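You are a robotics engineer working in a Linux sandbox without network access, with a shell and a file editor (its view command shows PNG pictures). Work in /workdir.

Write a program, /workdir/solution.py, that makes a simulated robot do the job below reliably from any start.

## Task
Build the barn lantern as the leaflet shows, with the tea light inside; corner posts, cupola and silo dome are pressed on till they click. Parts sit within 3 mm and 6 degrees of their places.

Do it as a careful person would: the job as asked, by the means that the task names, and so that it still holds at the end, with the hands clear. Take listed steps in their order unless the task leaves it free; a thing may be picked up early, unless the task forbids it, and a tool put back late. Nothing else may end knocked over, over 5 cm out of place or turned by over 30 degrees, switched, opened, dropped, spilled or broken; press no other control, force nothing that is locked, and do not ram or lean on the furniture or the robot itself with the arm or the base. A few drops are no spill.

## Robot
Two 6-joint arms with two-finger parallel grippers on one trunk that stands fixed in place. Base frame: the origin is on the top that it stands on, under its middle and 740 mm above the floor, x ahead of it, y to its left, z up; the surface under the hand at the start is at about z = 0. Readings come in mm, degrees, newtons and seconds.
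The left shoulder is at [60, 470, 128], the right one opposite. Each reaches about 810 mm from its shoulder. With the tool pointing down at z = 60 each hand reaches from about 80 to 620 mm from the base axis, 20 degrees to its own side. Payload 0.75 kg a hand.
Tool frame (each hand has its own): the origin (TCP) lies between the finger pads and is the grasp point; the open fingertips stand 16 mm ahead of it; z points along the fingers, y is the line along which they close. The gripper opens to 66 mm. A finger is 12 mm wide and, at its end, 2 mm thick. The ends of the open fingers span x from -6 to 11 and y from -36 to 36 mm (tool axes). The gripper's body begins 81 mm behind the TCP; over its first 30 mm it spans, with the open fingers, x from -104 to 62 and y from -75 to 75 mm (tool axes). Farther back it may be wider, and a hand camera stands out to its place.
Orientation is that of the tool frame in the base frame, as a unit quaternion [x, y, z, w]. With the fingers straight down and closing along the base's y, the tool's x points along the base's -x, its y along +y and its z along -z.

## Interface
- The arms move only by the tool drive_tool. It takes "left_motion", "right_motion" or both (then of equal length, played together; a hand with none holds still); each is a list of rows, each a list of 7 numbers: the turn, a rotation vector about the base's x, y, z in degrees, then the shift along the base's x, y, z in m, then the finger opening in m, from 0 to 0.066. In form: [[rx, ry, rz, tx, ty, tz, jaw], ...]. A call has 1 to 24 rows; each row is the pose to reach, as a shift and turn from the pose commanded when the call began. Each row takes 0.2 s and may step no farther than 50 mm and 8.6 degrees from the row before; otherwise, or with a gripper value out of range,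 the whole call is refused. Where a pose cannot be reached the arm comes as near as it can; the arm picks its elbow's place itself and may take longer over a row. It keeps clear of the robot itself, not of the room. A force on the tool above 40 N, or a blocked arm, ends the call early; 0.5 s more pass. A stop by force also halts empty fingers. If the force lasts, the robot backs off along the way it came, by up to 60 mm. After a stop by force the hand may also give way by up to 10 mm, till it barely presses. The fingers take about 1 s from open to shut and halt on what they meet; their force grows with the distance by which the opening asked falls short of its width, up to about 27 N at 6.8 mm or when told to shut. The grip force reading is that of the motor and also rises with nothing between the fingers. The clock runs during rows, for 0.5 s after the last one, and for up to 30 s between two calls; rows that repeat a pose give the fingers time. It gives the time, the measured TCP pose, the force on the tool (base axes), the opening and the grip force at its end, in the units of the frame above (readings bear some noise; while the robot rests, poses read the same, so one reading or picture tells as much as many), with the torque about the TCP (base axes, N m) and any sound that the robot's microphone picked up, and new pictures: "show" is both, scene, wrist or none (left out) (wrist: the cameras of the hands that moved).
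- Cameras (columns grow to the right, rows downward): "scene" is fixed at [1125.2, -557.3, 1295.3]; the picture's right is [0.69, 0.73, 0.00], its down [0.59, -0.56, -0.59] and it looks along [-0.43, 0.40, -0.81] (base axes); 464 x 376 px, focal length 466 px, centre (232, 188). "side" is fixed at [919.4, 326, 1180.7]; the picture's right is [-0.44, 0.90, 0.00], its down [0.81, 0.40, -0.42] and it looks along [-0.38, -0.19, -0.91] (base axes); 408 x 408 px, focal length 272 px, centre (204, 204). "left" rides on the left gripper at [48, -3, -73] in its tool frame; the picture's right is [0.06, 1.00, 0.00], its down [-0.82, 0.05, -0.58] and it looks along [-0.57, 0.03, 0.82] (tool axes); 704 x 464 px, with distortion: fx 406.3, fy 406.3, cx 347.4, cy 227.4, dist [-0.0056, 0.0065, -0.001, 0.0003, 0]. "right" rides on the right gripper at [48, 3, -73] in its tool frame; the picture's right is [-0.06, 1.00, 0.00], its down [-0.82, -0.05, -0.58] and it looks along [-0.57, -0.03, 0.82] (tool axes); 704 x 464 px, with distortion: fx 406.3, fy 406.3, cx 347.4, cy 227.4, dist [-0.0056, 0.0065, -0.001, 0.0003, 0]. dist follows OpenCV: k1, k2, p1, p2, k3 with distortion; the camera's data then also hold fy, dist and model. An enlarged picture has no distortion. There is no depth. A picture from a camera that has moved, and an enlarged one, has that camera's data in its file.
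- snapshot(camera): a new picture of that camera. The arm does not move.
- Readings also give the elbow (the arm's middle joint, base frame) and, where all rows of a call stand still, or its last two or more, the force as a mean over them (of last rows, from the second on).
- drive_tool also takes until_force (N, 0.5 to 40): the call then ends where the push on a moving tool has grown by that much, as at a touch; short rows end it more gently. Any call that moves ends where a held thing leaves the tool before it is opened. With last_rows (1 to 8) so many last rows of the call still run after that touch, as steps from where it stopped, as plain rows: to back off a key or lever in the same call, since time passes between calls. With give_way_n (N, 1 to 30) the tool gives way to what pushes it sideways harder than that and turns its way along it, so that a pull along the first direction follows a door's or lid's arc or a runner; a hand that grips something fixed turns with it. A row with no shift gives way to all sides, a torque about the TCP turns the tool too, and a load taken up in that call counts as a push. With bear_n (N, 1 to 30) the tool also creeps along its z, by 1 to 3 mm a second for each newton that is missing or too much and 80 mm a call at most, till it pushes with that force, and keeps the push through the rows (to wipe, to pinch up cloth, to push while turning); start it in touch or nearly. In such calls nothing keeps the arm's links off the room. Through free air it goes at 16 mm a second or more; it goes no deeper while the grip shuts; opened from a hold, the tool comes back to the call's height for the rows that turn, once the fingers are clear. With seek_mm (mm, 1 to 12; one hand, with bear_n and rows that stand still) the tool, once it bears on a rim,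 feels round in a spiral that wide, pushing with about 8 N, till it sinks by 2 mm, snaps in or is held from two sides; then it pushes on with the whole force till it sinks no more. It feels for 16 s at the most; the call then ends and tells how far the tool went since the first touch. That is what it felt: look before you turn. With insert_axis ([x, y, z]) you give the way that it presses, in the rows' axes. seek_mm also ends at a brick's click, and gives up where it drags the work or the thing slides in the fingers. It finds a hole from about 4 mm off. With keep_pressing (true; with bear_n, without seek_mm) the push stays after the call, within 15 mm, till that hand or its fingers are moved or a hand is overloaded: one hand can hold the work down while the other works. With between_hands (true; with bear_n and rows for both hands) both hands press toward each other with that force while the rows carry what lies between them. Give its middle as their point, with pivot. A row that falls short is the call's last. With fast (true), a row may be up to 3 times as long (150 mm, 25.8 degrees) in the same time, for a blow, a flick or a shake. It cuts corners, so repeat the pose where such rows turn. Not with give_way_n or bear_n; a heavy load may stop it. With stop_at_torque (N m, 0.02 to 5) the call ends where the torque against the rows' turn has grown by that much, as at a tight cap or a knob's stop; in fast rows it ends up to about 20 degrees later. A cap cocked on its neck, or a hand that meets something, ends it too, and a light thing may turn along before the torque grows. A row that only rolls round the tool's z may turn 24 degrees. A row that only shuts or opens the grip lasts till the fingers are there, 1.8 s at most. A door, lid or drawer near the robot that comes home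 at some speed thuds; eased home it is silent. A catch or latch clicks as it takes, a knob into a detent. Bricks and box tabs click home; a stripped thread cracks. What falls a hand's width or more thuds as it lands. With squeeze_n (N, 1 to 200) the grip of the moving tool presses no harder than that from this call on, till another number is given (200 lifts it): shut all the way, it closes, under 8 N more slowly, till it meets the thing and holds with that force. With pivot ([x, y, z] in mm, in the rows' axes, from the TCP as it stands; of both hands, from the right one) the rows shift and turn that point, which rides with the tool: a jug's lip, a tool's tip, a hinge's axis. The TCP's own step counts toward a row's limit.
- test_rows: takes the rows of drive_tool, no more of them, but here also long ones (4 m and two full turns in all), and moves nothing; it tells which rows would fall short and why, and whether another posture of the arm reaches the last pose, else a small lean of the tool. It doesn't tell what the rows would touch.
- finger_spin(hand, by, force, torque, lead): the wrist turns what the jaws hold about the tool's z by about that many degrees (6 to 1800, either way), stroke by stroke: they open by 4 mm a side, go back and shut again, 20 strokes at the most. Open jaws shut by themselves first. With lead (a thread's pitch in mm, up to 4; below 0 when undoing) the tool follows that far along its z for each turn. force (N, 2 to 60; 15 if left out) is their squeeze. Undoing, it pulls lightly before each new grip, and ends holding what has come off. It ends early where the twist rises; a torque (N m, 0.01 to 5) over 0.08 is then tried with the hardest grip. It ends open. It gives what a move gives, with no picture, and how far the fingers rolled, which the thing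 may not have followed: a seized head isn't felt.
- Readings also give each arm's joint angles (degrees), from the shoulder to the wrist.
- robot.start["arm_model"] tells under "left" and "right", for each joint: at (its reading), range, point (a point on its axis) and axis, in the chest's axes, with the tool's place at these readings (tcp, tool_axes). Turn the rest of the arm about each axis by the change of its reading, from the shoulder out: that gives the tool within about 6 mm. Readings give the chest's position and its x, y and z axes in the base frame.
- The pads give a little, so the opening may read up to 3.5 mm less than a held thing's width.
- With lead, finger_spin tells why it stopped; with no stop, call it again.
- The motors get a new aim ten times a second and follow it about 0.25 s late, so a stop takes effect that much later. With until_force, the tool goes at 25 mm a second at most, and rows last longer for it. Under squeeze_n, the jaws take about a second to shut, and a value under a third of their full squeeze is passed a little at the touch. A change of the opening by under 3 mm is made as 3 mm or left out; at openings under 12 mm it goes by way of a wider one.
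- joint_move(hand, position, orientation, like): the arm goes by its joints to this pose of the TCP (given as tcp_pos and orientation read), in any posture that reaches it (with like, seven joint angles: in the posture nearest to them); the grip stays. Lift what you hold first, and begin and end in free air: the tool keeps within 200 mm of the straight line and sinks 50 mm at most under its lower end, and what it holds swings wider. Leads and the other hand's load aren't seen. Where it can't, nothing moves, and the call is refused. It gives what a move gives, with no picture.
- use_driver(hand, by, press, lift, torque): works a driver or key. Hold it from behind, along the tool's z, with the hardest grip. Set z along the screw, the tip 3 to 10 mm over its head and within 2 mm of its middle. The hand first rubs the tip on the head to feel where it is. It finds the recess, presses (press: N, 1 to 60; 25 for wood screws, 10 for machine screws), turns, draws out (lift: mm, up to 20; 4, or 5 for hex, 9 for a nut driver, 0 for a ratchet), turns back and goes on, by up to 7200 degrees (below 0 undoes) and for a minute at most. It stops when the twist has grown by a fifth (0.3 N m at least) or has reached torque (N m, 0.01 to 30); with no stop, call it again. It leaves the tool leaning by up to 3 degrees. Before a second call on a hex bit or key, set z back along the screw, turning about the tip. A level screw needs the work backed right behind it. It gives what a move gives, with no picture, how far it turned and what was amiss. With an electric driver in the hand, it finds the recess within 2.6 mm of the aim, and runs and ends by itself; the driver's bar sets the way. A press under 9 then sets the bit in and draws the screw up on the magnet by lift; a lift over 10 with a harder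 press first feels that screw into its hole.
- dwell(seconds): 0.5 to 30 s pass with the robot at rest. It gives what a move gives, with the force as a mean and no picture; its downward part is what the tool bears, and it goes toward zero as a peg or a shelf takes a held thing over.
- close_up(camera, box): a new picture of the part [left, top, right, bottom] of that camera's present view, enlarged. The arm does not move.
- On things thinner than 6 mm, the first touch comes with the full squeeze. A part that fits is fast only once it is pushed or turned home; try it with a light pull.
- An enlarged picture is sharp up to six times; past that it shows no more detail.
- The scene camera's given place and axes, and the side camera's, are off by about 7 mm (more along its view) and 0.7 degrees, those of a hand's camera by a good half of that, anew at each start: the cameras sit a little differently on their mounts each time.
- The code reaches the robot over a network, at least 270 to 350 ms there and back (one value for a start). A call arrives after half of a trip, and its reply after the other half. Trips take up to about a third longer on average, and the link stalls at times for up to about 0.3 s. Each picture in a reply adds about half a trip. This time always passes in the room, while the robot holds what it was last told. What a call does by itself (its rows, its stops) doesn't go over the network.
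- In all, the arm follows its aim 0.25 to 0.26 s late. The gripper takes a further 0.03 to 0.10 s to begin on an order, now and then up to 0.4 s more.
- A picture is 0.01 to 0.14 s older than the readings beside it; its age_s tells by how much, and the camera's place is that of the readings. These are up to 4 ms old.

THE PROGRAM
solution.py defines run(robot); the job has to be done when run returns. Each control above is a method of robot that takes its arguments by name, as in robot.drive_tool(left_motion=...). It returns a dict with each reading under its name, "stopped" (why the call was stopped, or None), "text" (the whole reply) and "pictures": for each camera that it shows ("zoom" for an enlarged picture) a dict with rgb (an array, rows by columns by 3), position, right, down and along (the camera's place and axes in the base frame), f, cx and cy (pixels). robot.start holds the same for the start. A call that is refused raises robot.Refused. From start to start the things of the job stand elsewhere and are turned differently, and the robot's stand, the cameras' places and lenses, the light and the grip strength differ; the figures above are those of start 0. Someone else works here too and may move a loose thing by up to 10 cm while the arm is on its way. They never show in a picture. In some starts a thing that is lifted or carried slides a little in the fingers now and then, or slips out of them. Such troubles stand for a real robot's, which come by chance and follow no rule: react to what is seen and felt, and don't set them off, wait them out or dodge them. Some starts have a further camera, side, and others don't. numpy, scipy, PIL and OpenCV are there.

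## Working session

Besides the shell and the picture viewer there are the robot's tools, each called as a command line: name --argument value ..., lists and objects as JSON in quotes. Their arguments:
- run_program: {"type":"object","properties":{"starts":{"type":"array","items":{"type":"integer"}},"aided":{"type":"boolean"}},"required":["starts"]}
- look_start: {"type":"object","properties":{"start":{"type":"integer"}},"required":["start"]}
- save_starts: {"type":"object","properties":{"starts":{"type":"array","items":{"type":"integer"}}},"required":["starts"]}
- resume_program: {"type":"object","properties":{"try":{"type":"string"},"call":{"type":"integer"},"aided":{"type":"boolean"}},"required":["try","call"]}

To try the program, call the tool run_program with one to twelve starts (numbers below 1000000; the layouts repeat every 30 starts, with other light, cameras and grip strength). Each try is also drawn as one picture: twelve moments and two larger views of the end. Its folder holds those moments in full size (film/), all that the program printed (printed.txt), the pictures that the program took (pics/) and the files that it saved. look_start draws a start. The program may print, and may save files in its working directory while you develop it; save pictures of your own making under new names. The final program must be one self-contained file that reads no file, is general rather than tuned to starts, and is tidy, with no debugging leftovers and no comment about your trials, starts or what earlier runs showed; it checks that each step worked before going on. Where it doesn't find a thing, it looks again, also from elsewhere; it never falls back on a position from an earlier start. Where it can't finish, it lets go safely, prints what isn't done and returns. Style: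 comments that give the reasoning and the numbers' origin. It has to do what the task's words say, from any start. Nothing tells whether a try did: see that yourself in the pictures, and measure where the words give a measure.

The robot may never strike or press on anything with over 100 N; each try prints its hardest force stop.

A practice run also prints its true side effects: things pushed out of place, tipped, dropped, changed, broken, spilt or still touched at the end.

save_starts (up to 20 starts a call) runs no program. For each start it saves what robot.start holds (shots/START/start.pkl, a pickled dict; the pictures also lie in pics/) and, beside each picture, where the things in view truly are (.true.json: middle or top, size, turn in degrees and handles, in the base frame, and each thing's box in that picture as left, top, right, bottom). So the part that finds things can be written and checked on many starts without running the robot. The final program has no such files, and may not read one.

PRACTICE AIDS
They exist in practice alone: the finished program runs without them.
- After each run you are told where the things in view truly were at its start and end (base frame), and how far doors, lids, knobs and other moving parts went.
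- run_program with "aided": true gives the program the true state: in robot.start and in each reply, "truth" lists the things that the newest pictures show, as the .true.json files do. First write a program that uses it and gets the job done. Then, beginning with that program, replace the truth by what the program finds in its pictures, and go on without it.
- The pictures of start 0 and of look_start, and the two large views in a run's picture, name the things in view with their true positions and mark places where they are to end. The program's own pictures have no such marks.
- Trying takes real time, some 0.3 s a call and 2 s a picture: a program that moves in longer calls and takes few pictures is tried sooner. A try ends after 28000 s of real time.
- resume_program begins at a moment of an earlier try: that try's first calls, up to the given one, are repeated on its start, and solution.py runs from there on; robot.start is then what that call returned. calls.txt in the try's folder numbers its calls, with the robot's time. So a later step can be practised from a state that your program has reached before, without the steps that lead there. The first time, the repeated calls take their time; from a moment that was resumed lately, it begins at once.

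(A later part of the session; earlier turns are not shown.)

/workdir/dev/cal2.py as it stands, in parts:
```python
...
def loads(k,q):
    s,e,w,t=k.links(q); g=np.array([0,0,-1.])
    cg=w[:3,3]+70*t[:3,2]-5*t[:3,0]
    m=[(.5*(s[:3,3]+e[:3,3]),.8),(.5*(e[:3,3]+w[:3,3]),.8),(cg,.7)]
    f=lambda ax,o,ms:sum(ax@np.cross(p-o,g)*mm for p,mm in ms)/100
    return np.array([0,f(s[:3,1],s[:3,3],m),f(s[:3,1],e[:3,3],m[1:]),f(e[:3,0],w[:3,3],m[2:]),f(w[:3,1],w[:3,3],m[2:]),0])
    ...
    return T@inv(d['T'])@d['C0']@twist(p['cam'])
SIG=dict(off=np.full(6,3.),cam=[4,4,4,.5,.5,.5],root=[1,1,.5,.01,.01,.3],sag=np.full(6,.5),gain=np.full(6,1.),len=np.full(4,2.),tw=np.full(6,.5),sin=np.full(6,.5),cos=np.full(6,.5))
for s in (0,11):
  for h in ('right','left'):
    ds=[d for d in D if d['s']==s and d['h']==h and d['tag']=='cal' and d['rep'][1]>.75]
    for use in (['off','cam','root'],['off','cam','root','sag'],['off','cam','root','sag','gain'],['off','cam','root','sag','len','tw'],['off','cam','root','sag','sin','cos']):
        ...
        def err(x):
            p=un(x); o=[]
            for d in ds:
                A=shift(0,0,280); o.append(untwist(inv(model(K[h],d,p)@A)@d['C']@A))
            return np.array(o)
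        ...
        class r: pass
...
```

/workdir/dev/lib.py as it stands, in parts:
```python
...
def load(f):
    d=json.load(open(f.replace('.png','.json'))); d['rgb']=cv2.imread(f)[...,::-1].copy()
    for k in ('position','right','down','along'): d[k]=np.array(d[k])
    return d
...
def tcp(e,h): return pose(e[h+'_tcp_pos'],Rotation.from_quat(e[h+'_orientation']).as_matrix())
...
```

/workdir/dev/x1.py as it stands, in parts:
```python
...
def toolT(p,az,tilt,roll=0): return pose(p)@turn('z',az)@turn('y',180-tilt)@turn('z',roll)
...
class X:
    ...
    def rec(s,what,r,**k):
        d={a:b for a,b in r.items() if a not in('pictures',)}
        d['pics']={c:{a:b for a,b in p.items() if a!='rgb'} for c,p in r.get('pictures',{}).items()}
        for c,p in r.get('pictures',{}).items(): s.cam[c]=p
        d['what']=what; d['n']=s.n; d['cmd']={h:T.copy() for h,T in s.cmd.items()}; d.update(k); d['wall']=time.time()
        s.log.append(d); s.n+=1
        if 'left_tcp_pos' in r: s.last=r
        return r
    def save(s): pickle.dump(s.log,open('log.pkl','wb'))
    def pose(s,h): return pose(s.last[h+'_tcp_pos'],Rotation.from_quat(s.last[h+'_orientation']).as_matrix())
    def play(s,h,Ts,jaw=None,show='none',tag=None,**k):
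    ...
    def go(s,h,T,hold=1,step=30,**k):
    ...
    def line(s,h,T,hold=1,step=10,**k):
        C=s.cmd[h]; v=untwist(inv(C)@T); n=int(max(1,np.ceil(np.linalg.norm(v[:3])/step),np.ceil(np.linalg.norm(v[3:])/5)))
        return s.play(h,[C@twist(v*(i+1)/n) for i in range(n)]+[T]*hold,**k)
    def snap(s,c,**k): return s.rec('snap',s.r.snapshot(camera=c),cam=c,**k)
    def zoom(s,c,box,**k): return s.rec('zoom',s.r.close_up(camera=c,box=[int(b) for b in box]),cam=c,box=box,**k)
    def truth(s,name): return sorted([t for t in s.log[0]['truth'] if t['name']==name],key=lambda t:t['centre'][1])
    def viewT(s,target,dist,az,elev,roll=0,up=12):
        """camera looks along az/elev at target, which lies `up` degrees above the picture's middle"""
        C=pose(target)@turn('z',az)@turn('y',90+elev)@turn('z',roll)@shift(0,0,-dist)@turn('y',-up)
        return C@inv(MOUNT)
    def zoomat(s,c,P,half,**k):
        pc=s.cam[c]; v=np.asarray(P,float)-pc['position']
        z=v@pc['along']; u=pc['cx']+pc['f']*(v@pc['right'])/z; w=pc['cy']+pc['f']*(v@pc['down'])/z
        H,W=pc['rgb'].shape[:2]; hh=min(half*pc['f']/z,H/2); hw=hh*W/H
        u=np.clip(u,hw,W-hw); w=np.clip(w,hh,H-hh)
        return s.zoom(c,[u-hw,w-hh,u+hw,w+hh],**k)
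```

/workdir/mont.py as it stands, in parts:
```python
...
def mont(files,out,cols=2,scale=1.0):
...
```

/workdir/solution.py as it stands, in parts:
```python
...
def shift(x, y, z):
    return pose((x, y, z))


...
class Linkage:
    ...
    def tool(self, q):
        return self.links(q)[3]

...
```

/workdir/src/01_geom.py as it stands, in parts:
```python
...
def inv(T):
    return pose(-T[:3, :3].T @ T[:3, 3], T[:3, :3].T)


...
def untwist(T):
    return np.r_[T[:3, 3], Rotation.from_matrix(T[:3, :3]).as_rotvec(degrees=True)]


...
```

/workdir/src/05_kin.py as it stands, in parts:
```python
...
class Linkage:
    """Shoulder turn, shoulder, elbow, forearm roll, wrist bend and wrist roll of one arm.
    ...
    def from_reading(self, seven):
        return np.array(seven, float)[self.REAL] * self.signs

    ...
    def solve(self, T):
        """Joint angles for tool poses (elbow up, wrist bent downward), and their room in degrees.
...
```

```bash
cd /workdir; cat > tmp/t.py <<'E'
s=open('dev/cal2.py').read()
s=s.replace("for s in (0,11):","for s in (11,):").replace("for h in ('right','left'):\n    ds","for h in ('left',):\n    ds").replace("root=[1,1,.5,.01,.01,.3]","root=[5,5,3,.3,.3,.3]")
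s+="""
        if len(use)==4:
            for d,e in zip(ds,err(r.x)): print(e,np.round(d['rep'],2),np.round(d['q'])[[0,1,3,4,5,6]],d['file'][-12:])
"""
exec(s)
E
python3 tmp/t.py | sed 's/array//g'; python3 - <<'E'
import pickle,sys
sys.path.insert(0,'/workdir'); from mont import mont
D=pickle.load(open('/workdir/tmp/cal1.pkl','rb'))
mont([d['file'] for d in D if d['s']==11 and d['h']=='left'][:4]+[d['file'] for d in D if d['s']==11 and d['h']=='right'][:2],'/workdir/tmp/a.png',3,.8)
E
```

```text
11 left 23 [] rms [0.23 0.3  0.34 0.04 0.09 0.06] [6.6  0.81 2.48 0.44 0.43 0.51]
11 left 23 ['sag'] rms [0.2  0.22 0.33 0.04 0.09 0.05] [6.39 0.73 2.49 0.43 0.45 0.49]
       {'off': ([-0.66,  0.56,  0.35,  1.09,  3.14,  0.07]), 'cam': ([-1.09, -0.12,  2.74, -0.12,  0.16,  0.11]), 'root': ([12.23,  2.06,  0.76,  0.12, -0.29, -0.01]), 'sag': ([ 0.  , -0.01, -0.17,  0.17,  0.05,  0.  ])}
[ 0.11  0.4  -0.36 -0.01 -0.06 -0.06] [364.    0.9] [43. 36. 50.  2. 94. -9.] 127_left.png
[ 0.09 -0.02  0.14  0.03  0.06  0.08] [308.   1.] [  64.   32.   50.  -35.   75. -128.] 130_left.png
[ 0.04  0.19 -0.33  0.01  0.05 -0.02] [307.     0.96] [ 36.  31.  50.   8.  91. -51.] 131_left.png
[ 0.14 -0.14  0.1   0.01 -0.03 -0.06] [288.     0.98] [ 34.  19.  74.  15.  79. -24.] 132_left.png
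[ 0.91  0.19  0.03  0.15 -0.37 -0.06] [243.     0.98] [  52.   23.   50.  -10.   79. -170.] 135_left.png
[-0.09  0.03  0.35 -0.04 -0.   -0.01] [280.   1.] [19. 18. 92. 52. 72. 12.] 137_left.png
[-0.31  0.   -0.13  0.02  0.02 -0.02] [345.     0.94] [ 28.  30.  72.  43.  59. 120.] 139_left.png
[-0.21 -0.31  0.12 -0.03 -0.04 -0.03] [282.   1.] [ 27.  13.  91.  26.  61. -29.] 141_left.png
[ 0.02  0.   -0.3   0.03 -0.08  0.06] [385.     0.89] [ 58.  29.  68. -26.  71. -59.] 142_left.png
[ 0.26 -0.33  0.06  0.02  0.13  0.1 ] [424.     0.86] [ 56.  26.  77. -14.  42. 154.] 145_left.png
[-0.39 -0.25  0.    0.    0.06  0.  ] [255.     0.91] [23. 15. 78. 35. 87. 27.] 146_left.png
[ 0.48  0.73  0.23 -0.43 -0.03 -0.01] [355.     0.89] [37. 42. 36. 32. 91. 90.] 147_left.png
[ 0.04 -0.14  0.22  0.1  -0.07  0.06] [256.     0.94] [  53.   28.   52.  -14.   77. -164.] 150_left.png
[ 0.37 -0.07 -0.11 -0.02 -0.08 -0.05] [235.     0.99] [ 15.  13.  90.  56.  66. 118.] 154_left.png
[ 6.39  0.08 -2.49 -0.42  0.31 -0.49] [234.     0.97] [ 17.  43.  25.  42. 118.  32.] 155_left.png
[ 0.03  0.42  0.44 -0.07 -0.04 -0.02] [377.     0.92] [ 37.  40.  40.  29.  85. 105.] 156_left.png
[-0.46 -0.29 -0.36  0.01  0.04 -0.  ] [334.     0.91] [ 41.  40.  36.   1.  95. -54.] 158_left.png
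[-0.09  0.12  0.19 -0.07 -0.03 -0.03] [273.     0.91] [ 29.  17.  85.  17.  71. -37.] 160_left.png
[-0.08  0.23 -0.24  0.04  0.12 -0.02] [361.     0.85] [32. 17. 84. 39. 64. 86.] 161_left.png
[-0.11 -0.14  0.25 -0.03  0.08  0.03] [328.     0.99] [  45.   34.   44.   -5.   72. -145.] 163_left.png
[-1.04  0.07  0.43 -0.16  0.45  0.11] [273.     0.97] [  46.   34.   33.  -14.   93. -121.] 164_left.png
[ 0.1  -0.15 -0.04 -0.01  0.05  0.02] [411.     0.84] [ 55.  38.  51. -31.  78. -85.] 166_left.png
[ 0.23  0.09 -0.16  0.11 -0.1  -0.02] [314.     0.97] [48. 22. 70. -1. 78.  0.] 167_left.png
11 left 23 ['sag', 'gain'] rms [0.24 0.22 0.37 0.04 0.1  0.05] [6.16 0.63 2.33 0.44 0.47 0.51]
11 left 23 ['sag', 'len', 'tw'] rms [0.15 0.18 0.3  0.04 0.08 0.04] [5.92 0.43 2.45 0.39 0.47 0.48]
11 left 23 ['sag', 'sin', 'cos'] rms [0.16 0.19 0.29 0.04 0.12 0.05] [6.13 0.54 2.23 0.46 0.47 0.54]
```

View /workdir/tmp/a.png

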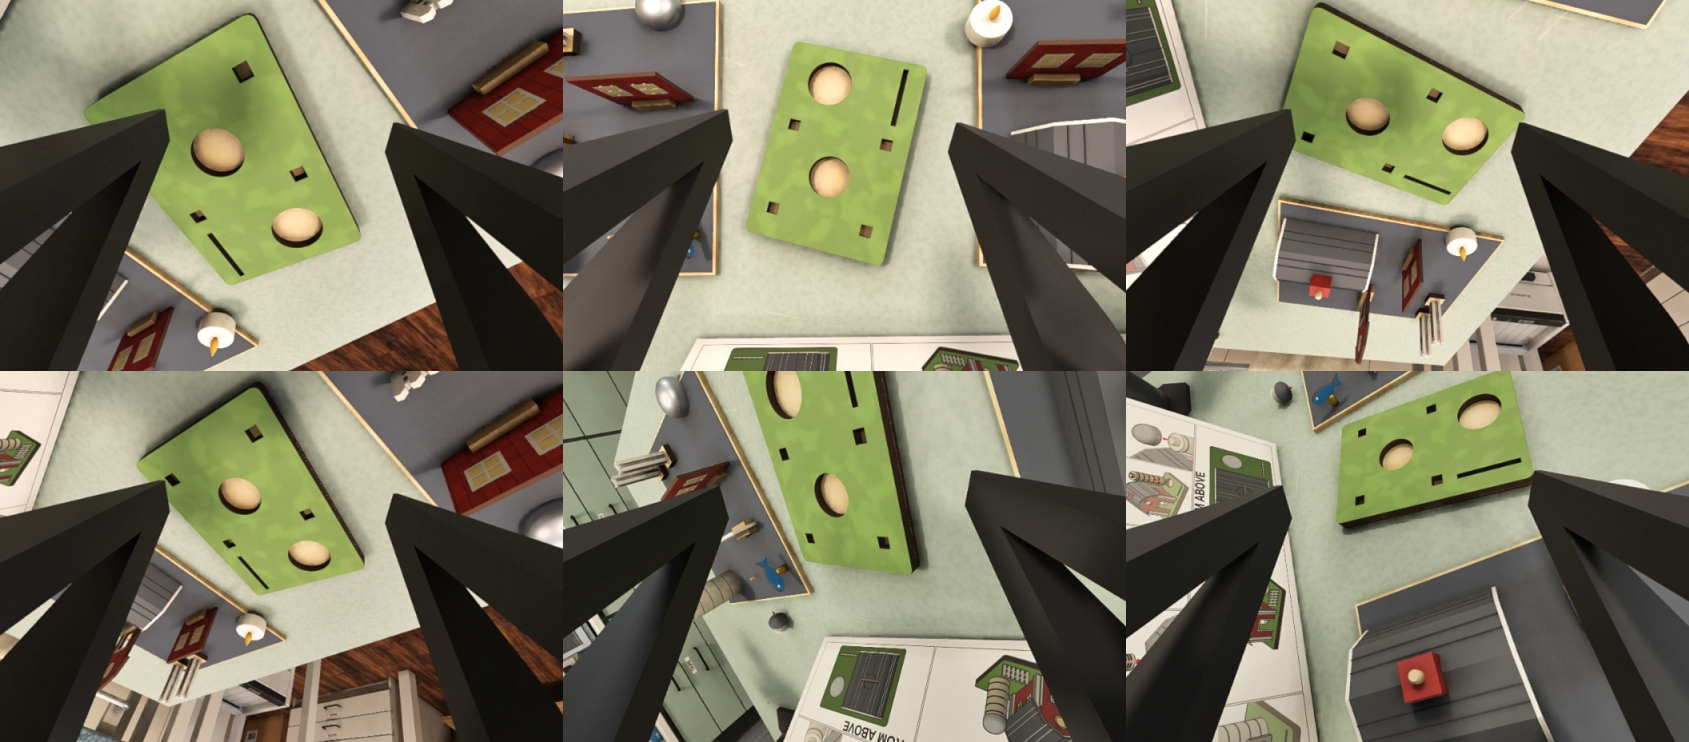

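```bash
cd /workdir
python3 - <<'E'
exec(open('dev/lib.py').read())
L=pickle.load(open('runs/006_start0/log.pkl','rb'))
K={h:Linkage(L[0]['arm_model'][h],np.array(L[0]['chest position'])) for h in ('left','right')}
q0=None
for e in L:
    h=e.get('hand')
    if h=='left' and isinstance(e.get('tag'),tuple):
        T=tcp(e,h); C=e['cmd'][h]; qc,_=K[h].solve(C); q=K[h].from_reading(e[h+'_joint angles'])
        if q0 is None: q0=qc; print(q0)
        if e['tag'][1]!=2: print(e['tag'][1:],'c',qc-q0,'q',(q-q0).round(1),'lag',(T[:3,3]-C[:3,3]).round(1))
E
```

```text
[-46.48  30.41  53.82  -0.03  83.78   0.12]
(0, 0) c [0. 0. 0. 0. 0. 0.] q [-0.8 -0.2  1.2  1.2 -0.5 -0.3] lag [-4.  -1.1 -4.3]
(0, 1) c [ 0.12  0.29 -0.48 -0.03  0.2   0.12] q [-0.6 -0.2  1.   1.2 -0.4 -0.3] lag [-4.1  0.  -3.8]
(0, 2) c [ 0.25  0.58 -0.97 -0.05  0.4   0.25] q [-0.5  0.2  0.5  1.1 -0.2 -0.3] lag [-4.   0.2 -4.1]
(0, 3) c [ 0.37  0.87 -1.47 -0.08  0.6   0.37] q [-0.4  0.5 -0.2  1.1  0.1 -0.3] lag [-4.4 -1.  -4. ]
(0, 4) c [ 0.49  1.17 -1.97 -0.1   0.81  0.49] q [-0.3  0.9 -0.8  1.1  0.4 -0.2] lag [-3.9 -0.7 -3.8]
(0, 5) c [ 0.61  1.47 -2.48 -0.13  1.02  0.61] q [-0.1  1.2 -1.4  1.1  0.6 -0.1] lag [-3.8 -0.8 -3.4]
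(0, 6) c [ 0.49  1.17 -1.97 -0.1   0.81  0.49] q [-0.1  1.2 -1.4  1.1  0.5 -0.1] lag [-2.  -1.1 -3.3]
(0, 7) c [ 0.37  0.87 -1.47 -0.08  0.6   0.37] q [-0.1  1.2 -1.1  1.1  0.3 -0.1] lag [-0.4 -1.1 -5.4]
(0, 8) c [ 0.25  0.58 -0.97 -0.05  0.4   0.25] q [-0.1  1.2 -0.6  1.1  0.1 -0.1] lag [ 0.6 -0.5 -7.7]
(0, 9) c [ 0.12  0.29 -0.48 -0.03  0.2   0.12] q [-0.1  1.2 -0.2  1.1  0.  -0.1] lag [  1.4   0.2 -10. ]
(0, 10) c [0. 0. 0. 0. 0. 0.] q [-0.1  1.2  0.2  0.8 -0.1 -0.2] lag [  1.8   0.2 -12.3]
(0, 11) c [-0.12 -0.28  0.48  0.03 -0.19 -0.12] q [-0.1  1.   0.5  0.8 -0.1 -0.2] lag [  2.2   1.3 -12.7]
(0, 12) c [-0.25 -0.56  0.95  0.05 -0.38 -0.25] q [-0.2  0.7  1.2  0.8 -0.4 -0.2] lag [  2.8   1.7 -13.2]
(0, 13) c [-0.37 -0.84  1.41  0.08 -0.57 -0.38] q [-0.2  0.4  1.9  0.8 -0.7 -0.3] lag [  2.8   2.5 -13.8]
(0, 14) c [-0.5  -1.12  1.87  0.1  -0.75 -0.5 ] q [-0.4  0.3  2.   0.8 -0.7 -0.4] lag [  3.1   1.7 -13.5]
(0, 15) c [-0.37 -0.84  1.41  0.08 -0.57 -0.38] q [-0.4  0.3  2.   0.8 -0.7 -0.4] lag [  1.6   1.7 -13.5]
(0, 16) c [-0.25 -0.56  0.95  0.05 -0.38 -0.25] q [-0.4  0.3  1.9  0.8 -0.5 -0.4] lag [ -0.2   2.  -13. ]
(0, 17) c [-0.12 -0.28  0.48  0.03 -0.19 -0.12] q [-0.4  0.3  1.5  0.8 -0.4 -0.4] lag [ -1.3   1.5 -11. ]
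(1, 0) c [-0.01 -0.58  0.97  0.   -0.39 -0.01] q [-0.4  0.3  1.5  0.8 -0.4 -0.4] lag [ -1.3   0.  -11. ]
(1, 1) c [ 0.11 -0.87  1.46 -0.02 -0.59  0.11] q [-0.4  0.3  1.5  0.8 -0.5 -0.3] lag [ -1.2  -1.7 -11. ]
(1, 2) c [ 0.23 -1.16  1.95 -0.05 -0.78  0.23] q [-0.4  0.3  1.6  0.8 -0.6 -0.3] lag [ -1.1  -3.3 -11.4]
(1, 3) c [ 0.35 -1.45  2.42 -0.07 -0.97  0.35] q [-0.3  0.1  2.2  0.7 -0.8 -0.2] lag [ -1.   -3.3 -13. ]
(1, 4) c [ 0.47 -1.73  2.9  -0.1  -1.16  0.47] q [-0.1 -0.1  2.6  0.7 -1.  -0.1] lag [ -1.   -3.5 -13.4]
(1, 5) c [ 0.59 -2.02  3.36 -0.12 -1.35  0.6 ] q [-0.  -0.4  3.1  0.7 -1.1 -0. ] lag [ -1.2  -3.3 -12.8]
(1, 6) c [ 0.47 -1.73  2.9  -0.1  -1.16  0.47] q [-0.  -0.4  3.1  0.7 -1.1 -0. ] lag [ -1.2  -1.8 -12.8]
(1, 7) c [ 0.35 -1.45  2.42 -0.07 -0.97  0.35] q [-0.  -0.5  3.1  0.7 -1.1 -0. ] lag [ -1.3  -0.1 -12.8]
(1, 8) c [ 0.23 -1.16  1.95 -0.05 -0.78  0.23] q [-0.  -0.5  2.6  0.7 -0.8 -0. ] lag [ -1.   1. -10.]
(1, 9) c [ 0.11 -0.87  1.46 -0.02 -0.59  0.11] q [-0.  -0.5  2.3  0.7 -0.7 -0. ] lag [-0.5  2.1 -8.6]
(1, 10) c [-0.01 -0.58  0.97  0.   -0.39 -0.01] q [-0.  -0.4  2.   0.7 -0.6 -0.1] lag [-0.3  3.2 -6.8]
(1, 11) c [-0.12 -0.28  0.48  0.03 -0.19 -0.12] q [-0.  -0.5  1.7  0.7 -0.5 -0.1] lag [ 0.1  4.3 -5.3]
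(1, 12) c [-0.24  0.02 -0.03  0.05  0.01 -0.24] q [-0.1 -0.2  1.   0.7 -0.2 -0.2] lag [ 0.8  4.2 -3.7]
(1, 13) c [-0.36  0.32 -0.54  0.08  0.22 -0.36] q [-0.2  0.2  0.4  0.7  0.  -0.3] lag [ 1.   3.9 -4.1]
(1, 14) c [-0.48  0.63 -1.06  0.1   0.43 -0.48] q [-0.3  0.5 -0.1  0.7  0.3 -0.4] lag [ 1.   4.2 -3.8]
(1, 15) c [-0.36  0.32 -0.54  0.08  0.22 -0.36] q [-0.3  0.5 -0.1  0.7  0.1 -0.4] lag [ 1.6  2.1 -3.8]
(1, 16) c [-0.24  0.02 -0.03  0.05  0.01 -0.24] q [-0.3  0.5 -0.   0.7  0.  -0.4] lag [ 1.5  0.8 -4.6]
(1, 17) c [-0.12 -0.28  0.48  0.03 -0.19 -0.12] q [-0.3  0.5  0.9  0.7 -0.4 -0.4] lag [ 0.6  0.1 -9.5]
```

```bash
cd /workdir; cat > tmp/t.py <<'E'
exec(open('dev/lib.py').read())
exec(open('dev/cal2.py').read().split('def model')[0])
for s,h in ((0,'right'),(11,'left')):
  L=pickle.load(open(f'runs/006_start{s}/log.pkl','rb')); prev=None; rows=[]
  for e in L:
    if e.get('hand')==h and e['what']=='go' and not isinstance(e.get('tag'),tuple):
        T=tcp(e,h); C=e['cmd'][h]; qc,_=K[h].solve(C); q,_=K[h].solve(T)
        if prev is not None and e['tag']=='cal':
            rows.append((loads(K[h],q)[4],np.sign(qc-prev).astype(int),q-qc,loads(K[h],q)[1:5],untwist(inv(C)@T)))
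        prev=qc
  for r in sorted(rows,key=lambda r:r[0]): print(''.join('+' if a>0 else '-' for a in r[1]),r[2].round(1),r[3].round(1),r[4].round(1))
  print()
E
python3 tmp/t.py
```

```text
-+-+++ [ 0.6 -0.5 -0.3 -3.1 -0.4  2.9] [ 5.2  3.2 -0.3 -0.1] [-2.6 -3.2  0.4 -0.4 -2.2  0.1]
-+--+- [-0.1  1.7 -2.5  0.9  2.9  1.1] [ 7.7  3.3 -0.2  0. ] [-1.   2.1  2.1 -2.2 -0.8  0.9]
--++-- [ 0.7  0.7 -1.1 -3.9 -0.3  4.1] [ 4.8  3.4 -0.3  0. ] [-5.3  1.9  4.8 -0.6 -2.6  0.9]
+-++-+ [-0.7  1.5 -0.1  0.5  0.2 -0.8] [ 7.5  3.4 -0.1  0.1] [-0.2 -7.  11.4 -0.4  1.4  0.2]
-+-+++ [-0.5  0.5 -0.4  1.1  1.6 -0.8] [ 6.3  3.4 -0.2  0.1] [ 2.7  1.5  0.9 -1.8  0.4 -0.1]
------ [-0.5  0.6 -0.5  1.1  1.7 -0.7] [ 6.3  3.4 -0.2  0.1] [ 2.4  1.3  0.8 -1.8  0.4 -0.1]
-+-++- [-0.2  3.5 -6.2  1.1  5.1  0.2] [ 8.1  3.2 -0.   0.1] [-1.8  2.5  2.5 -2.6 -0.6  0.3]
--++-+ [-0.2  1.5 -0.8  1.2  1.5 -1. ] [ 5.4  3.4 -0.2  0.1] [ 1.4  0.2  6.6 -1.9  1.1 -0. ]
------ [-0.2  1.5 -0.8  1.2  1.5 -1. ] [ 5.4  3.4 -0.2  0.1] [ 1.4  0.2  6.6 -1.9  1.1 -0. ]
++--+- [-0.8  0.   0.4  1.2 -0.1 -0.3] [ 7.1  3.4 -0.   0.1] [ 1.3 -3.4  1.8 -1.1  0.3  0.7]
-+-+++ [ 0.5 -0.8  0.7 -0.  -0.9 -0.2] [ 5.1  3.3 -0.2  0.1] [ 3.1  2.3 -1.5 -0.3 -0.5 -0.6]
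+---+- [-0.3  3.  -5.2  0.7  4.8 -1.7] [7.2 3.3 0.2 0.2] [-1.3  1.9  4.3 -2.2 -2.1 -0.3]
-+--+- [-0.4  0.3 -0.4  1.7  1.6 -0.9] [ 6.6  3.5 -0.   0.2] [ 2.3  4.2  0.8 -2.1  0.4  0.1]
-+--+- [-0.2  0.1  0.1  1.7  0.8 -0.9] [ 6.6  3.5 -0.   0.2] [ 1.4  4.7  0.9 -1.8  0.1  0. ]
++--+- [-0.6 -0.4  0.9  0.9 -0.3 -0.1] [ 6.8  3.5 -0.   0.2] [ 1.1 -4.   0.9 -0.4  0.5  0.8]
--++-- [ 0.   1.7 -2.3 -2.3  3.7  2.3] [ 5.2  3.4 -0.2  0.2] [-2.1  3.8  5.3 -2.7 -2.1  0.2]
++--+- [-0.5 -0.3  0.8  0.5 -0.3  0.4] [ 6.3  3.5 -0.   0.2] [ 0.8 -3.3  0.9 -0.2  0.3  1.1]
++---+ [-0.   0.7 -1.5 -2.8  2.5  2.7] [ 6.7  3.5 -0.2  0.2] [-2.9  3.8  0.7 -1.4 -2.   0.3]
-+-+++ [ 0.9 -0.1 -0.1 -2.8  0.4  2.3] [ 6.   3.5 -0.2  0.2] [-0.8 -4.6  1.7  0.4 -1.8 -0.3]
++--+- [ 0.2  0.5 -0.6 -1.5  1.5  1.5] [7.3 3.5 0.1 0.2] [-4.4 -1.6  2.2  0.4 -1.8  0.7]
++--++ [ 0.3  0.4 -0.5 -2.4  1.8  1.8] [ 7.5  3.5 -0.   0.2] [-6.4 -0.8  1.6 -0.1 -2.4 -0. ]
+---+- [-0.9  1.5 -0.3  2.   0.6 -0.7] [7.4 3.5 0.1 0.3] [ 6.8  0.9 14.  -1.8  1.6  0.6]
+-+--+ [ 0.4  1.6 -1.3 -3.   1.6  2.5] [ 6.   3.6 -0.1  0.3] [-8.3  0.2  9.2  0.4 -3.   0.3]
------ [ 0.4  1.6 -1.3 -3.   1.6  2.5] [ 6.   3.6 -0.1  0.3] [-8.3  0.2  9.2  0.4 -3.   0.3]
+-+--+ [-0.   0.9  0.1 -1.2 -0.2  0.7] [ 5.9  3.6 -0.1  0.3] [-6.6 -4.3  7.6  0.9 -1.1  0.3]
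+--+++ [-0.9  1.   0.2  1.8  0.3 -2.3] [ 5.5  3.4 -0.   0.3] [ 6.  -3.1  8.5 -0.9  1.4 -0.2]
------ [-0.9  1.   0.2  1.8  0.3 -2.3] [ 5.5  3.4 -0.   0.3] [ 6.  -3.1  8.5 -0.9  1.4 -0.2]
+-+--- [-0.3  1.3 -1.5  3.5  3.5 -3.1] [4.7 3.5 0.1 0.3] [-6.   6.5  5.6 -2.4 -2.9  0.3]
+-+--- [-0.2  1.3 -1.4  2.8  3.9 -1.9] [4.7 3.5 0.1 0.3] [-6.2  7.7  5.2 -3.  -2.6  0.6]
+-+--- [-0.8  0.5  0.2  1.8  0.4 -1.1] [ 4.7  3.4 -0.1  0.3] [ 3.1 -3.9  3.4 -0.5  0.8  1.2]
++--++ [-0.2 -0.5  1.5 -0.  -0.9 -0.4] [ 6.7  3.5 -0.1  0.3] [ 0.1 -6.   0.8  0.3 -0.3  0. ]
+-+--- [-0.4  1.6 -2.   0.5  4.  -0. ] [5.9 3.5 0.  0.3] [-4.1  7.9  7.1 -2.5 -2.7  0.7]
+-+--- [ 0.1  1.6 -1.3 -3.2  2.3  3.4] [ 6.4  3.5 -0.   0.3] [-10.    1.2   8.7  -0.4  -3.1   0.7]
--++-- [-0.1  1.2 -1.8  1.4  3.9 -1.9] [ 5.1  3.4 -0.1  0.3] [-3.1  5.   4.2 -3.  -1.4 -0.6]
+-+--- [-0.1  1.4 -1.6 -0.8  3.7  1.4] [5.7 3.4 0.  0.3] [-6.1  7.1  6.6 -2.5 -2.6  0.7]
+-+--+ [ 0.1  1.4 -2.  -4.8  3.   4.5] [ 4.7  3.6 -0.1  0.3] [-4.1  4.4  5.3 -1.4 -2.9  0.1]

+-+--- [-0.5  1.1 -0.9  1.9  0.  -1.6] [ 6.   3.2  0.3 -0.1] [-3.5  5.8  5.3 -2.   0.1 -0.9]
+-+--- [-0.1  2.2 -2.4  1.6  2.5 -1.5] [5.7 3.3 0.3 0. ] [-4.3 -3.4  6.  -1.6 -2.4 -0.7]
-+-+++ [-0.4  2.4 -4.5  0.2  2.3 -2.7] [7.7 3.  0.3 0. ] [-1.4  0.2  1.5 -1.2  0.4 -1.3]
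+---++ [-0.7  1.7 -0.8  1.5  0.9 -1.8] [5.9 3.3 0.3 0. ] [-2.7  5.2 10.1 -2.2  1.2 -1.6]
++--++ [-0.5  0.3  0.3  0.8 -0.  -0.6] [7.6 3.3 0.  0. ] [ 0.6 -1.7  4.7 -0.6  0.7 -0.2]
+-+--- [-0.3  2.1 -2.1  1.8  2.  -1.3] [5.8 3.4 0.3 0. ] [-6.6 -1.5  7.4 -2.1 -1.9 -0.4]
+-+--- [-0.3  0.7  0.5  0.5 -0.6 -0.1] [6.3 3.4 0.3 0.1] [ 4.5  1.8  8.8  0.1  0.9 -0.3]
-+-+-- [ 0.4  0.8 -1.   1.1  2.6 -1. ] [7.2 3.4 0.3 0.1] [-7.6 -0.6  0.2 -1.3 -1.9 -0.6]
+-+--- [-0.4  0.7  0.8  0.5 -0.9 -0.1] [6.  3.3 0.2 0.1] [ 2.7  0.4  9.7 -0.1  0.9 -0. ]
-++--- [ 0.1  0.6 -1.2  2.2  2.  -1.9] [6.1 3.4 0.2 0.1] [-5.2  1.8 -0.7 -1.6 -1.6 -0.7]
++--+- [-0.1  0.5  0.7 -0.1 -0.4  0.6] [7.3 3.4 0.1 0.1] [ 0.7 -0.9  8.6  0.7  0.4  0.5]
-+-++- [-0.3  2.7 -4.3  1.2  3.1 -1.7] [8.  3.3 0.2 0.1] [-3.7  0.2  4.9 -1.9 -1.1 -0.5]
-+++-- [ 0.3  0.6 -1.6 -1.2  0.7  1.6] [ 7.9  3.4 -0.2  0.1] [-0.2  2.  -0.3  0.2 -1.   0.7]
+-+--- [-0.3  0.9  0.4  0.7 -0.4 -0.1] [6.3 3.4 0.1 0.1] [ 1.7  2.1 10.  -0.3  1.1 -0. ]
-+-+++ [ 0.5  0.3  0.3 -0.3 -0.2 -0.1] [7.8 3.3 0.  0.1] [ 3.5  2.3  4.8  0.5  0.  -0.7]
-+-+++ [ 0.2 -0.2  1.1 -0.6 -0.6  0.1] [ 7.2  3.4 -0.2  0.1] [-0.  -4.2  4.1  0.6 -0.4  0.1]
-+-+++ [ 0.5  0.5  0.6 -0.  -0.3 -0.4] [7.8 3.3 0.  0.1] [ 4.6  2.9  7.6  0.5  0.6 -1. ]
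--++-- [ 0.3  3.6 -4.1  0.7  3.9 -1. ] [7.9 3.4 0.2 0.1] [-12.4   0.5  12.2  -3.1  -1.6  -0.9]
+-+-+- [-0.7  1.8 -1.   1.   0.4 -0.1] [ 6.6  3.4 -0.   0.1] [-1.6 -2.8 10.9 -0.8  1.3  0.8]
+-++++ [-0.3  0.9 -0.1  0.9 -0.2 -1. ] [5.7 3.4 0.2 0.1] [ 2.8  2.9  7.3 -0.5  1.1 -0.7]
------ [-0.3  0.8  0.1  0.9 -0.4 -1. ] [5.7 3.4 0.2 0.1] [ 2.8  2.8  7.3 -0.5  0.9 -0.7]
--++-+ [ 0.7  2.  -1.4 -2.2  1.2  1.7] [ 7.4  3.4 -0.3  0.1] [-9.7  1.3 14.   0.6 -2.8  0.9]
------ [ 0.7  2.  -1.4 -2.2  1.2  1.7] [ 7.4  3.4 -0.3  0.1] [-9.7  1.3 14.   0.6 -2.8  0.9]
---++- [ 0.9  2.1 -2.9 -1.6  2.   1.3] [ 7.3  3.2 -0.1  0.2] [ 0.7 -0.9  7.9  0.6 -1.8  0.4]
--++-+ [ 0.7  2.8 -2.4 -1.5  2.7  0.8] [ 7.1  3.4 -0.1  0.2] [-6.4  0.4 16.7 -0.2 -3.5 -0.1]
--++-+ [ 0.5  1.1  0.6 -0.4 -0.5 -0.2] [7.4 3.4 0.1 0.2] [ 5.6 -0.5 14.1  1.2  0.4 -0.9]
+-+--- [-0.3  1.2  0.1  0.7 -0.3 -0.2] [6.5 3.5 0.2 0.2] [ 3.7  1.  12.   0.1  1.3 -0. ]
-+-+-+ [ 0.9  1.8 -2.8 -1.7  3.   0.8] [ 6.6  3.4 -0.1  0.2] [-1.2 -2.9  4.6 -0.6 -2.4 -0.5]
-+-+-+ [ 0.8  2.1 -3.2 -1.5  3.2  1. ] [ 6.6  3.4 -0.1  0.2] [-1.  -2.4  5.  -0.6 -2.4 -0.2]
+-+--- [-0.5  2.4 -1.9  0.2  2.9  0.4] [ 7.1  3.5 -0.1  0.2] [ 6.3  8.2 12.3 -3.2 -0.2  1.1]
-+-+++ [ 0.9  1.6 -2.4 -1.8  2.6  1. ] [ 7.6  3.4 -0.   0.2] [-0.8 -4.7  5.   0.1 -2.2 -0.5]
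-+-+++ [ 0.5 -0.4  1.6 -0.1 -0.8 -0.4] [7.  3.5 0.1 0.2] [ 7.2  0.3  2.8  0.1  0.3 -1.1]
+-+--- [-0.1  2.2 -2.1 -1.7  3.3  2. ] [ 7.   3.5 -0.1  0.2] [-5.6  9.1 11.2 -2.5 -2.6  0.8]
```

```bash
cd /workdir; cat > dev/e4.py <<'E'
def run(robot):
    x=X(robot); rng=np.random.default_rng(1)
    for h in ('left','right'): x.line(h,shift(0,0,90)@x.cmd[h],step=30)
    def both(Ts,hold,tag):
        rows={}
        for h,T in Ts.items():
            C=x.cmd[h]; rows[h+'_motion']=[[*map(float,Rotation.from_matrix(T[:3,:3]@C[:3,:3].T).as_rotvec(degrees=True)),*map(float,(T[:3,3]-C[:3,3])/1000),0.03]]*hold; x.cmd[h]=T
        x.rec('go',robot.drive_tool(**rows),tag=tag)
    for k,(p,az,tilt,roll) in enumerate((([520,200,200],-30,15,0),([600,170,200],-70,40,0),([420,330,200],20,25,150))):
        q={}
        for h,sg in (('left',1),('right',-1)):
            T=toolT([p[0],sg*p[1],p[2]],sg*az,tilt,sg*roll)
            x.go(h,shift(0,0,30)@T)
            r=x.rec('jm',robot.joint_move(hand=h,position=T[:3,3].tolist(),orientation=Rotation.from_matrix(T[:3,:3]).as_quat().tolist()),hand=h)
            x.cmd[h]=T; q[h]=x.K[h].solve(T)[0]; print(h,q[h].round(1),(x.K[h].solve(x.pose(h))[0]-q[h]).round(2))
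        if k==0: print(r['text'])
        q0={h:v.copy() for h,v in q.items()}; d=np.ones(6)
        for i in range(60):
            size=(0.3,0.12,0.6)[i//20]
            off=q['left']-q0['left']
            d=np.where(off>2,-1,np.where(off<-2,1,d))
            st=d*size*rng.uniform(.7,1.3,6)
            for h in q: q[h]=q[h]+st
            both({h:x.K[h].tool(q[h]) for h in q},1 if k!=1 else 3,('id',k,i))
    x.save()
E
cat src/0[15]*.py dev/x1.py dev/e4.py > solution.py
```

```text
(no output)
```

run_program --starts '[0]'

```text
start 0: the program ran to its end; ended at 252 s after 195 calls; force stops 0; side effects: none; picture: runs/007_start0/film.png
truly, at the start (base frame, mm): barn yard base middle [508.0, -4.0, 7.0], turned -146.0 degrees; led tea light middle [560.0, -379.0, 27.0], turned 129.0 degrees; barn side wall middle [524.0, -236.0, 40.0], turned 102.0 degrees; barn side wall middle [556.0, 210.0, 40.0], turned 85.0 degrees; barn door wall middle [510.0, -368.0, 60.0], turned 102.0 degrees; barn rear wall middle [527.0, 339.0, 60.0], turned 85.0 degrees; barn roof middle [408.0, -307.0, 43.0], turned 15.0 degrees; fish weather vane middle [267.0, 270.0, 15.0], turned 72.0 degrees; barn silo middle [482.0, 319.0, 58.0], turned -81.0 degrees; picket fence middle [481.0, 211.0, 28.0], turned 85.0 degrees; barn corner post middle [625.0, -379.0, 45.0], turned 102.0 degrees; barn corner post middle [639.0, 364.0, 45.0], turned 85.0 degrees; barn corner post middle [614.0, -325.0, 45.0], turned 102.0 degrees; barn corner post middle [635.0, 309.0, 45.0], turned 85.0 degrees; barn cupola middle [363.0, 321.0, 14.0], turned 133.0 degrees; silo dome middle [652.0, 208.0, 20.0], turned -89.0 degrees
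truly, at the end (base frame, mm): barn yard base middle [508.0, -4.0, 7.0], turned -146.0 degrees; led tea light middle [560.0, -379.0, 27.0], turned 129.0 degrees; barn side wall middle [524.0, -236.0, 40.0], turned 102.0 degrees; barn side wall middle [556.0, 210.0, 40.0], turned 85.0 degrees; barn door wall middle [510.0, -368.0, 60.0], turned 102.0 degrees; barn rear wall middle [527.0, 339.0, 60.0], turned 85.0 degrees; barn roof middle [408.0, -307.0, 43.0], turned 15.0 degrees; fish weather vane middle [267.0, 270.0, 15.0], turned 72.0 degrees; barn silo middle [482.0, 319.0, 58.0], turned -81.0 degrees; picket fence middle [481.0, 211.0, 28.0], turned 85.0 degrees; barn corner post middle [625.0, -379.0, 45.0], turned 102.0 degrees; barn corner post middle [639.0, 364.0, 45.0], turned 85.0 degrees; barn corner post middle [614.0, -325.0, 45.0], turned 102.0 degrees; barn corner post middle [635.0, 309.0, 45.0], turned 85.0 degrees; barn cupola middle [363.0, 321.0, 14.0], turned 133.0 degrees; silo dome middle [652.0, 208.0, 20.0], turned -89.0 degrees
left [-30.5  25.3  61.    0.1  78.7  -0.5] [0.13 0.93 0.1  0.29 0.27 0.23]
right [30.4 25.3 61.  -0.1 78.7  0.4] [-0.4   1.12  0.15  0.13  0.16 -0.16]
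clock: 15.4
left_tcp_pos: [521.0, 201.9, 190.0]
left_orientation: [0.258, 0.959, -0.028, 0.116]
left_contact_force: [2.7, -0.3, 2.5]
left_moment: [0.12, 0.03, -0.04]
left_finger_gap: 66.0
left_grasp_force: 0.1
left_joint angles: [30.3, 26.2, 0.0, 61.2, -0.4, 78.8, 0.1]
left_elbow: [221.0, 376.0, 371.2]
right_tcp_pos: [521.9, -202.7, 188.5]
right_orientation: [-0.255, 0.96, 0.031, 0.114]
right_contact_force: [7.3, 2.6, 2.5]
right_moment: [-0.01, 0.1, 0.11]
right_finger_gap: 66.0
right_grasp_force: 0.0
right_joint angles: [30.0, 26.5, 0.0, 61.0, 0.1, 78.9, 0.2]
right_elbow: [221.8, -376.0, 369.9]
chest position: [-0.2, 0.1, 128.1]
chest axes: [[1.0, 0.0, 0.0], [0.0, 1.0, 0.0], [0.0, 0.0, 1.0]]
left [-19.9  37.   48.8 -31.9  69.1  55. ] [-0.38  1.72  0.19  0.58  0.18 -0.44]
right [ 19.9  37.   48.9  31.9  69.1 -55. ] [ 0.25  1.68  0.53 -0.47 -0.05  0.23]
left [-31.   -5.3 105.1  21.2  65.4  92.6] [ 0.38  0.44  0.05 -0.34  0.24  0.2 ]
right [ 31.   -5.3 105.1 -21.2  65.4 -92.6] [-0.19  0.95  0.1   0.06  0.29 -0.1 ]
```

```bash
cd /workdir; cat > tmp/t.py <<'E'
exec(open('dev/lib.py').read())
L=pickle.load(open('runs/007_start0/log.pkl','rb'))
print(L[-1]['wall']-L[0]['wall'])
K={h:Linkage(L[0]['arm_model'][h],np.array(L[0]['chest position'])) for h in ('left','right')}
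im=np.full((1200,1500,3),255,'u1')
for k in range(3):
  for h,col in (('left',(255,0,0)),('right',(0,0,255))):
    es=[e for e in L if isinstance(e.get('tag'),tuple) and e['tag'][1]==k]
    c=np.array([K[h].solve(e['cmd'][h])[0] for e in es]); q=np.array([K[h].from_reading(e[h+'_joint angles']) for e in es])
    for j in range(6):
        x0,y0=k*500+10,j*200+100-(50 if j==1 else 0)*-1
        cv2.line(im,(x0,y0),(x0+480,y0),(0,0,0)); 
        for g in (-1,1): cv2.line(im,(x0,y0+g*70),(x0+480,y0+g*70),(200,200,200))
        cv2.polylines(im,[np.c_[x0+np.arange(60)*8,y0-70*(q-c)[:,j]].astype(np.int32)],False,col,1,cv2.LINE_AA)
        cv2.polylines(im,[np.c_[x0+np.arange(60)*8,y0-20*(c-c[0])[:,j]].astype(np.int32)],False,(0,180,0),1,cv2.LINE_AA)
cv2.imwrite('tmp/a.png',im)
E
python3 tmp/t.py
```

```text
185.64360857009888
```

View /workdir/tmp/a.png

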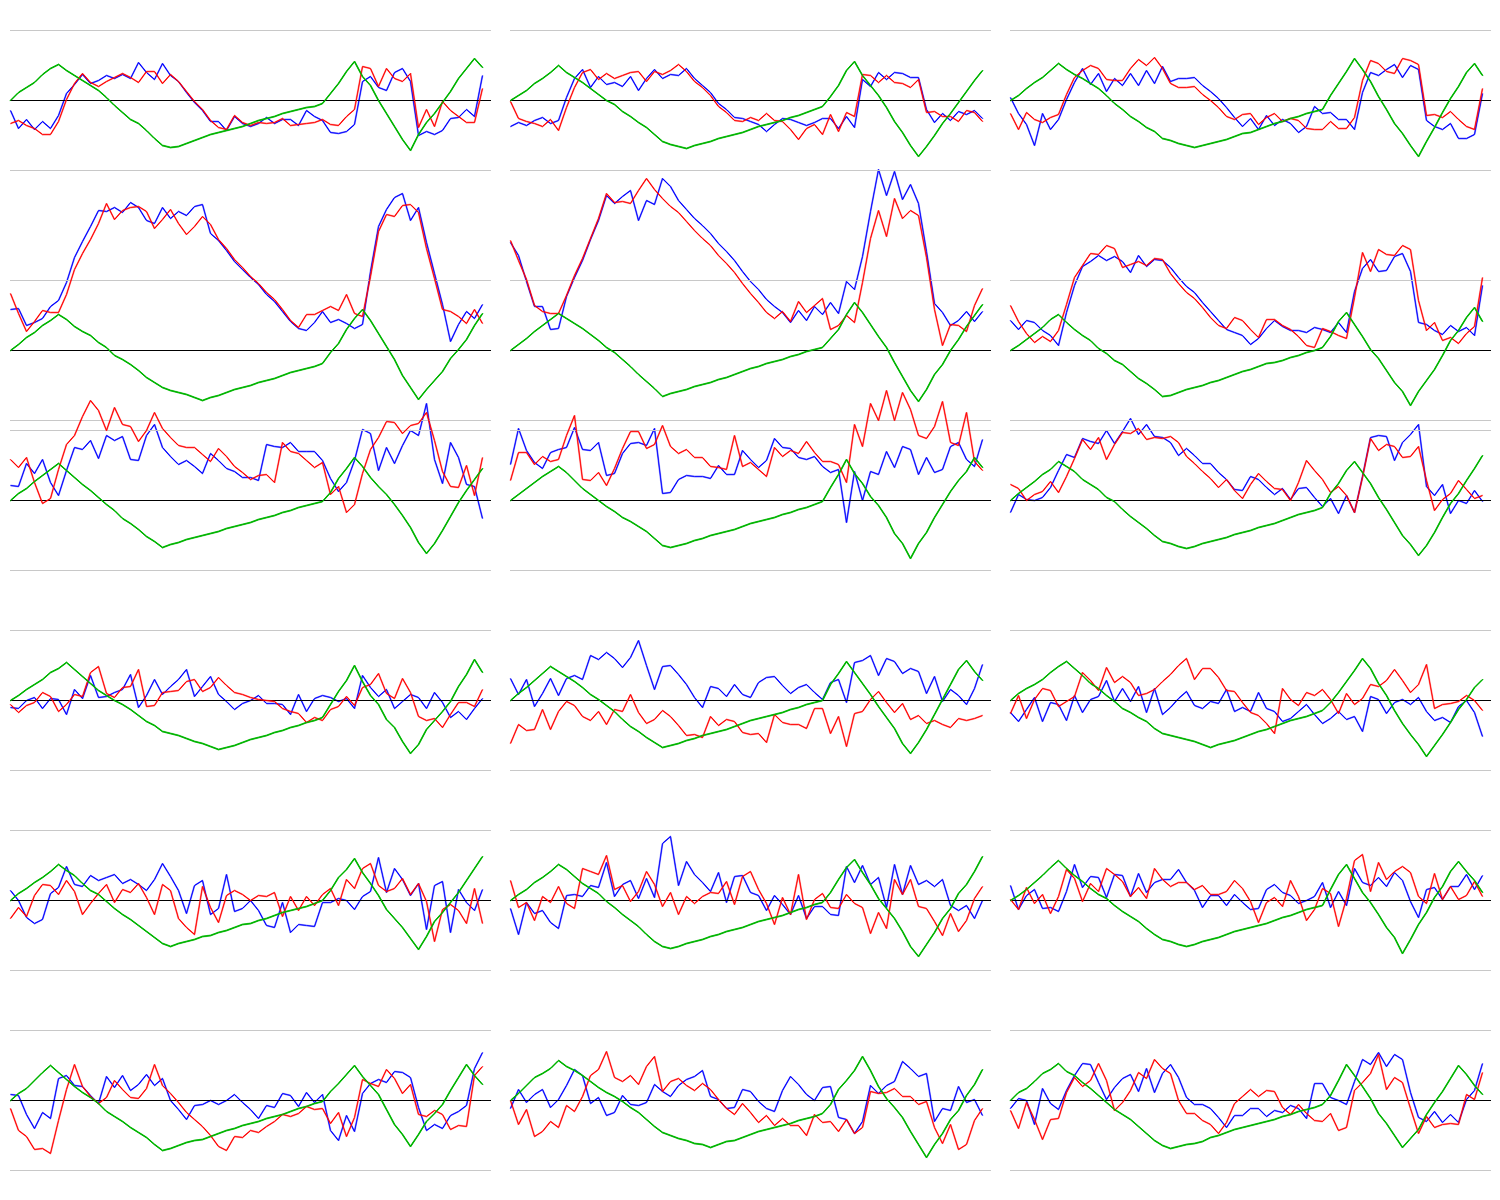

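```bash
cd /workdir
cat > dev/e5.py <<'E'
def sync(x,h,T):
    x.rec('jm',x.r.joint_move(hand=h,position=T[:3,3].tolist(),orientation=Rotation.from_matrix(T[:3,:3]).as_quat().tolist()),hand=h); x.cmd[h]=T
def run(robot):
    x=X(robot)
    for h in ('left','right'): x.line(h,shift(0,0,90)@x.cmd[h],step=30)
    for h,sg in (('left',1),('right',-1)): x.go(h,toolT([330,sg*520,300],0,0)); sync(x,h,x.cmd[h])
    c=lambda n,i=0: np.array(x.truth(n)[i]['centre'])
    def look(h,P,dist,az,el,items,roll=0):
        T=x.viewT(P,dist,az,el,roll,up=10)
        if x.K[h].solve(T)[1]<0 or T[2,3]<125: print('skip',h,P,az,el,x.K[h].solve(T)[1],T[2,3]); return
        x.go(h,T,show='wrist',hold=3,tag='look')
        for Q,half in items: x.zoomat(h,Q,half,tag='part')
    po=lambda i:c('barn corner post',i); up=np.array([0,0,1.])
    h='right'
    look(h,c('barn roof'),300,20,75,[(c('barn roof'),85)])
    look(h,c('barn roof'),330,70,40,[(c('barn roof'),85),(c('barn roof')+28*up,25)])
    look(h,c('barn side wall'),300,30,40,[(c('barn side wall'),50)])
    look(h,c('barn door wall'),330,5,35,[(c('barn door wall'),65)])
    look(h,c('barn door wall'),300,50,45,[(c('barn door wall'),65),(c('led tea light'),30)])
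    look(h,po(0),280,15,65,[(po(0),50),(po(0)+30*up,25),(c('led tea light'),30)])
    look(h,po(0),280,70,35,[(po(0),50),(po(0)+30*up,25),(c('led tea light'),30)])
    x.go(h,toolT([330,-520,300],0,0))
    h='left'
    look(h,c('barn cupola'),230,-30,80,[(c('barn cupola'),25)])
    look(h,c('fish weather vane'),260,-30,45,[(c('fish weather vane'),25),(c('barn cupola'),25)])
    look(h,c('fish weather vane'),260,-90,40,[(c('fish weather vane'),25),(c('barn cupola'),25)])
    look(h,c('picket fence'),280,-25,40,[(c('picket fence'),35),(c('barn side wall',1),50)])
    look(h,c('barn rear wall'),330,5,35,[(c('barn rear wall'),65),(c('barn silo'),65),(c('barn silo')+45*up,30)])
    look(h,c('silo dome'),300,-45,40,[(c('silo dome'),30),(po(2),50)])
    look(h,c('silo dome'),260,-20,65,[(c('silo dome'),30),(po(2),50)])
    # fingers in the own camera, against the table
    x.go(h,toolT([400,500,250],0,0))
    for hh,T in (('left',x.cmd['left']),('right',toolT([400,-100,250],30,0))):
        x.go(hh,T)
        for g in (66,45,25,12,0):
            x.play(hh,[T]*7,jaw=g,show='wrist',tag='finger'); x.zoom(hh,[200,60,504,260],tag='finger')
    # right gripper seen by the left camera
    x.play('left',[x.cmd['left']]*6,jaw=66)
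    G=np.array([470,-80,200.])
    for az,g in ((30,30),(120,30),(-60,30),(75,66)):
        x.go('right',toolT(G,az,0),jaw=g,hold=5)
        if az==30: x.go('left',x.viewT(G+60*up,400,-60,15,0,up=8),hold=3)
        x.snap('left',tag='grip'); x.zoomat('left',G+70*up,130,tag='grip'); x.zoomat('left',G+5*up,40,tag='grip')
    x.save()
E
cat src/0[15]*.py dev/x1.py dev/e5.py > solution.py
```

```text
(no output)
```

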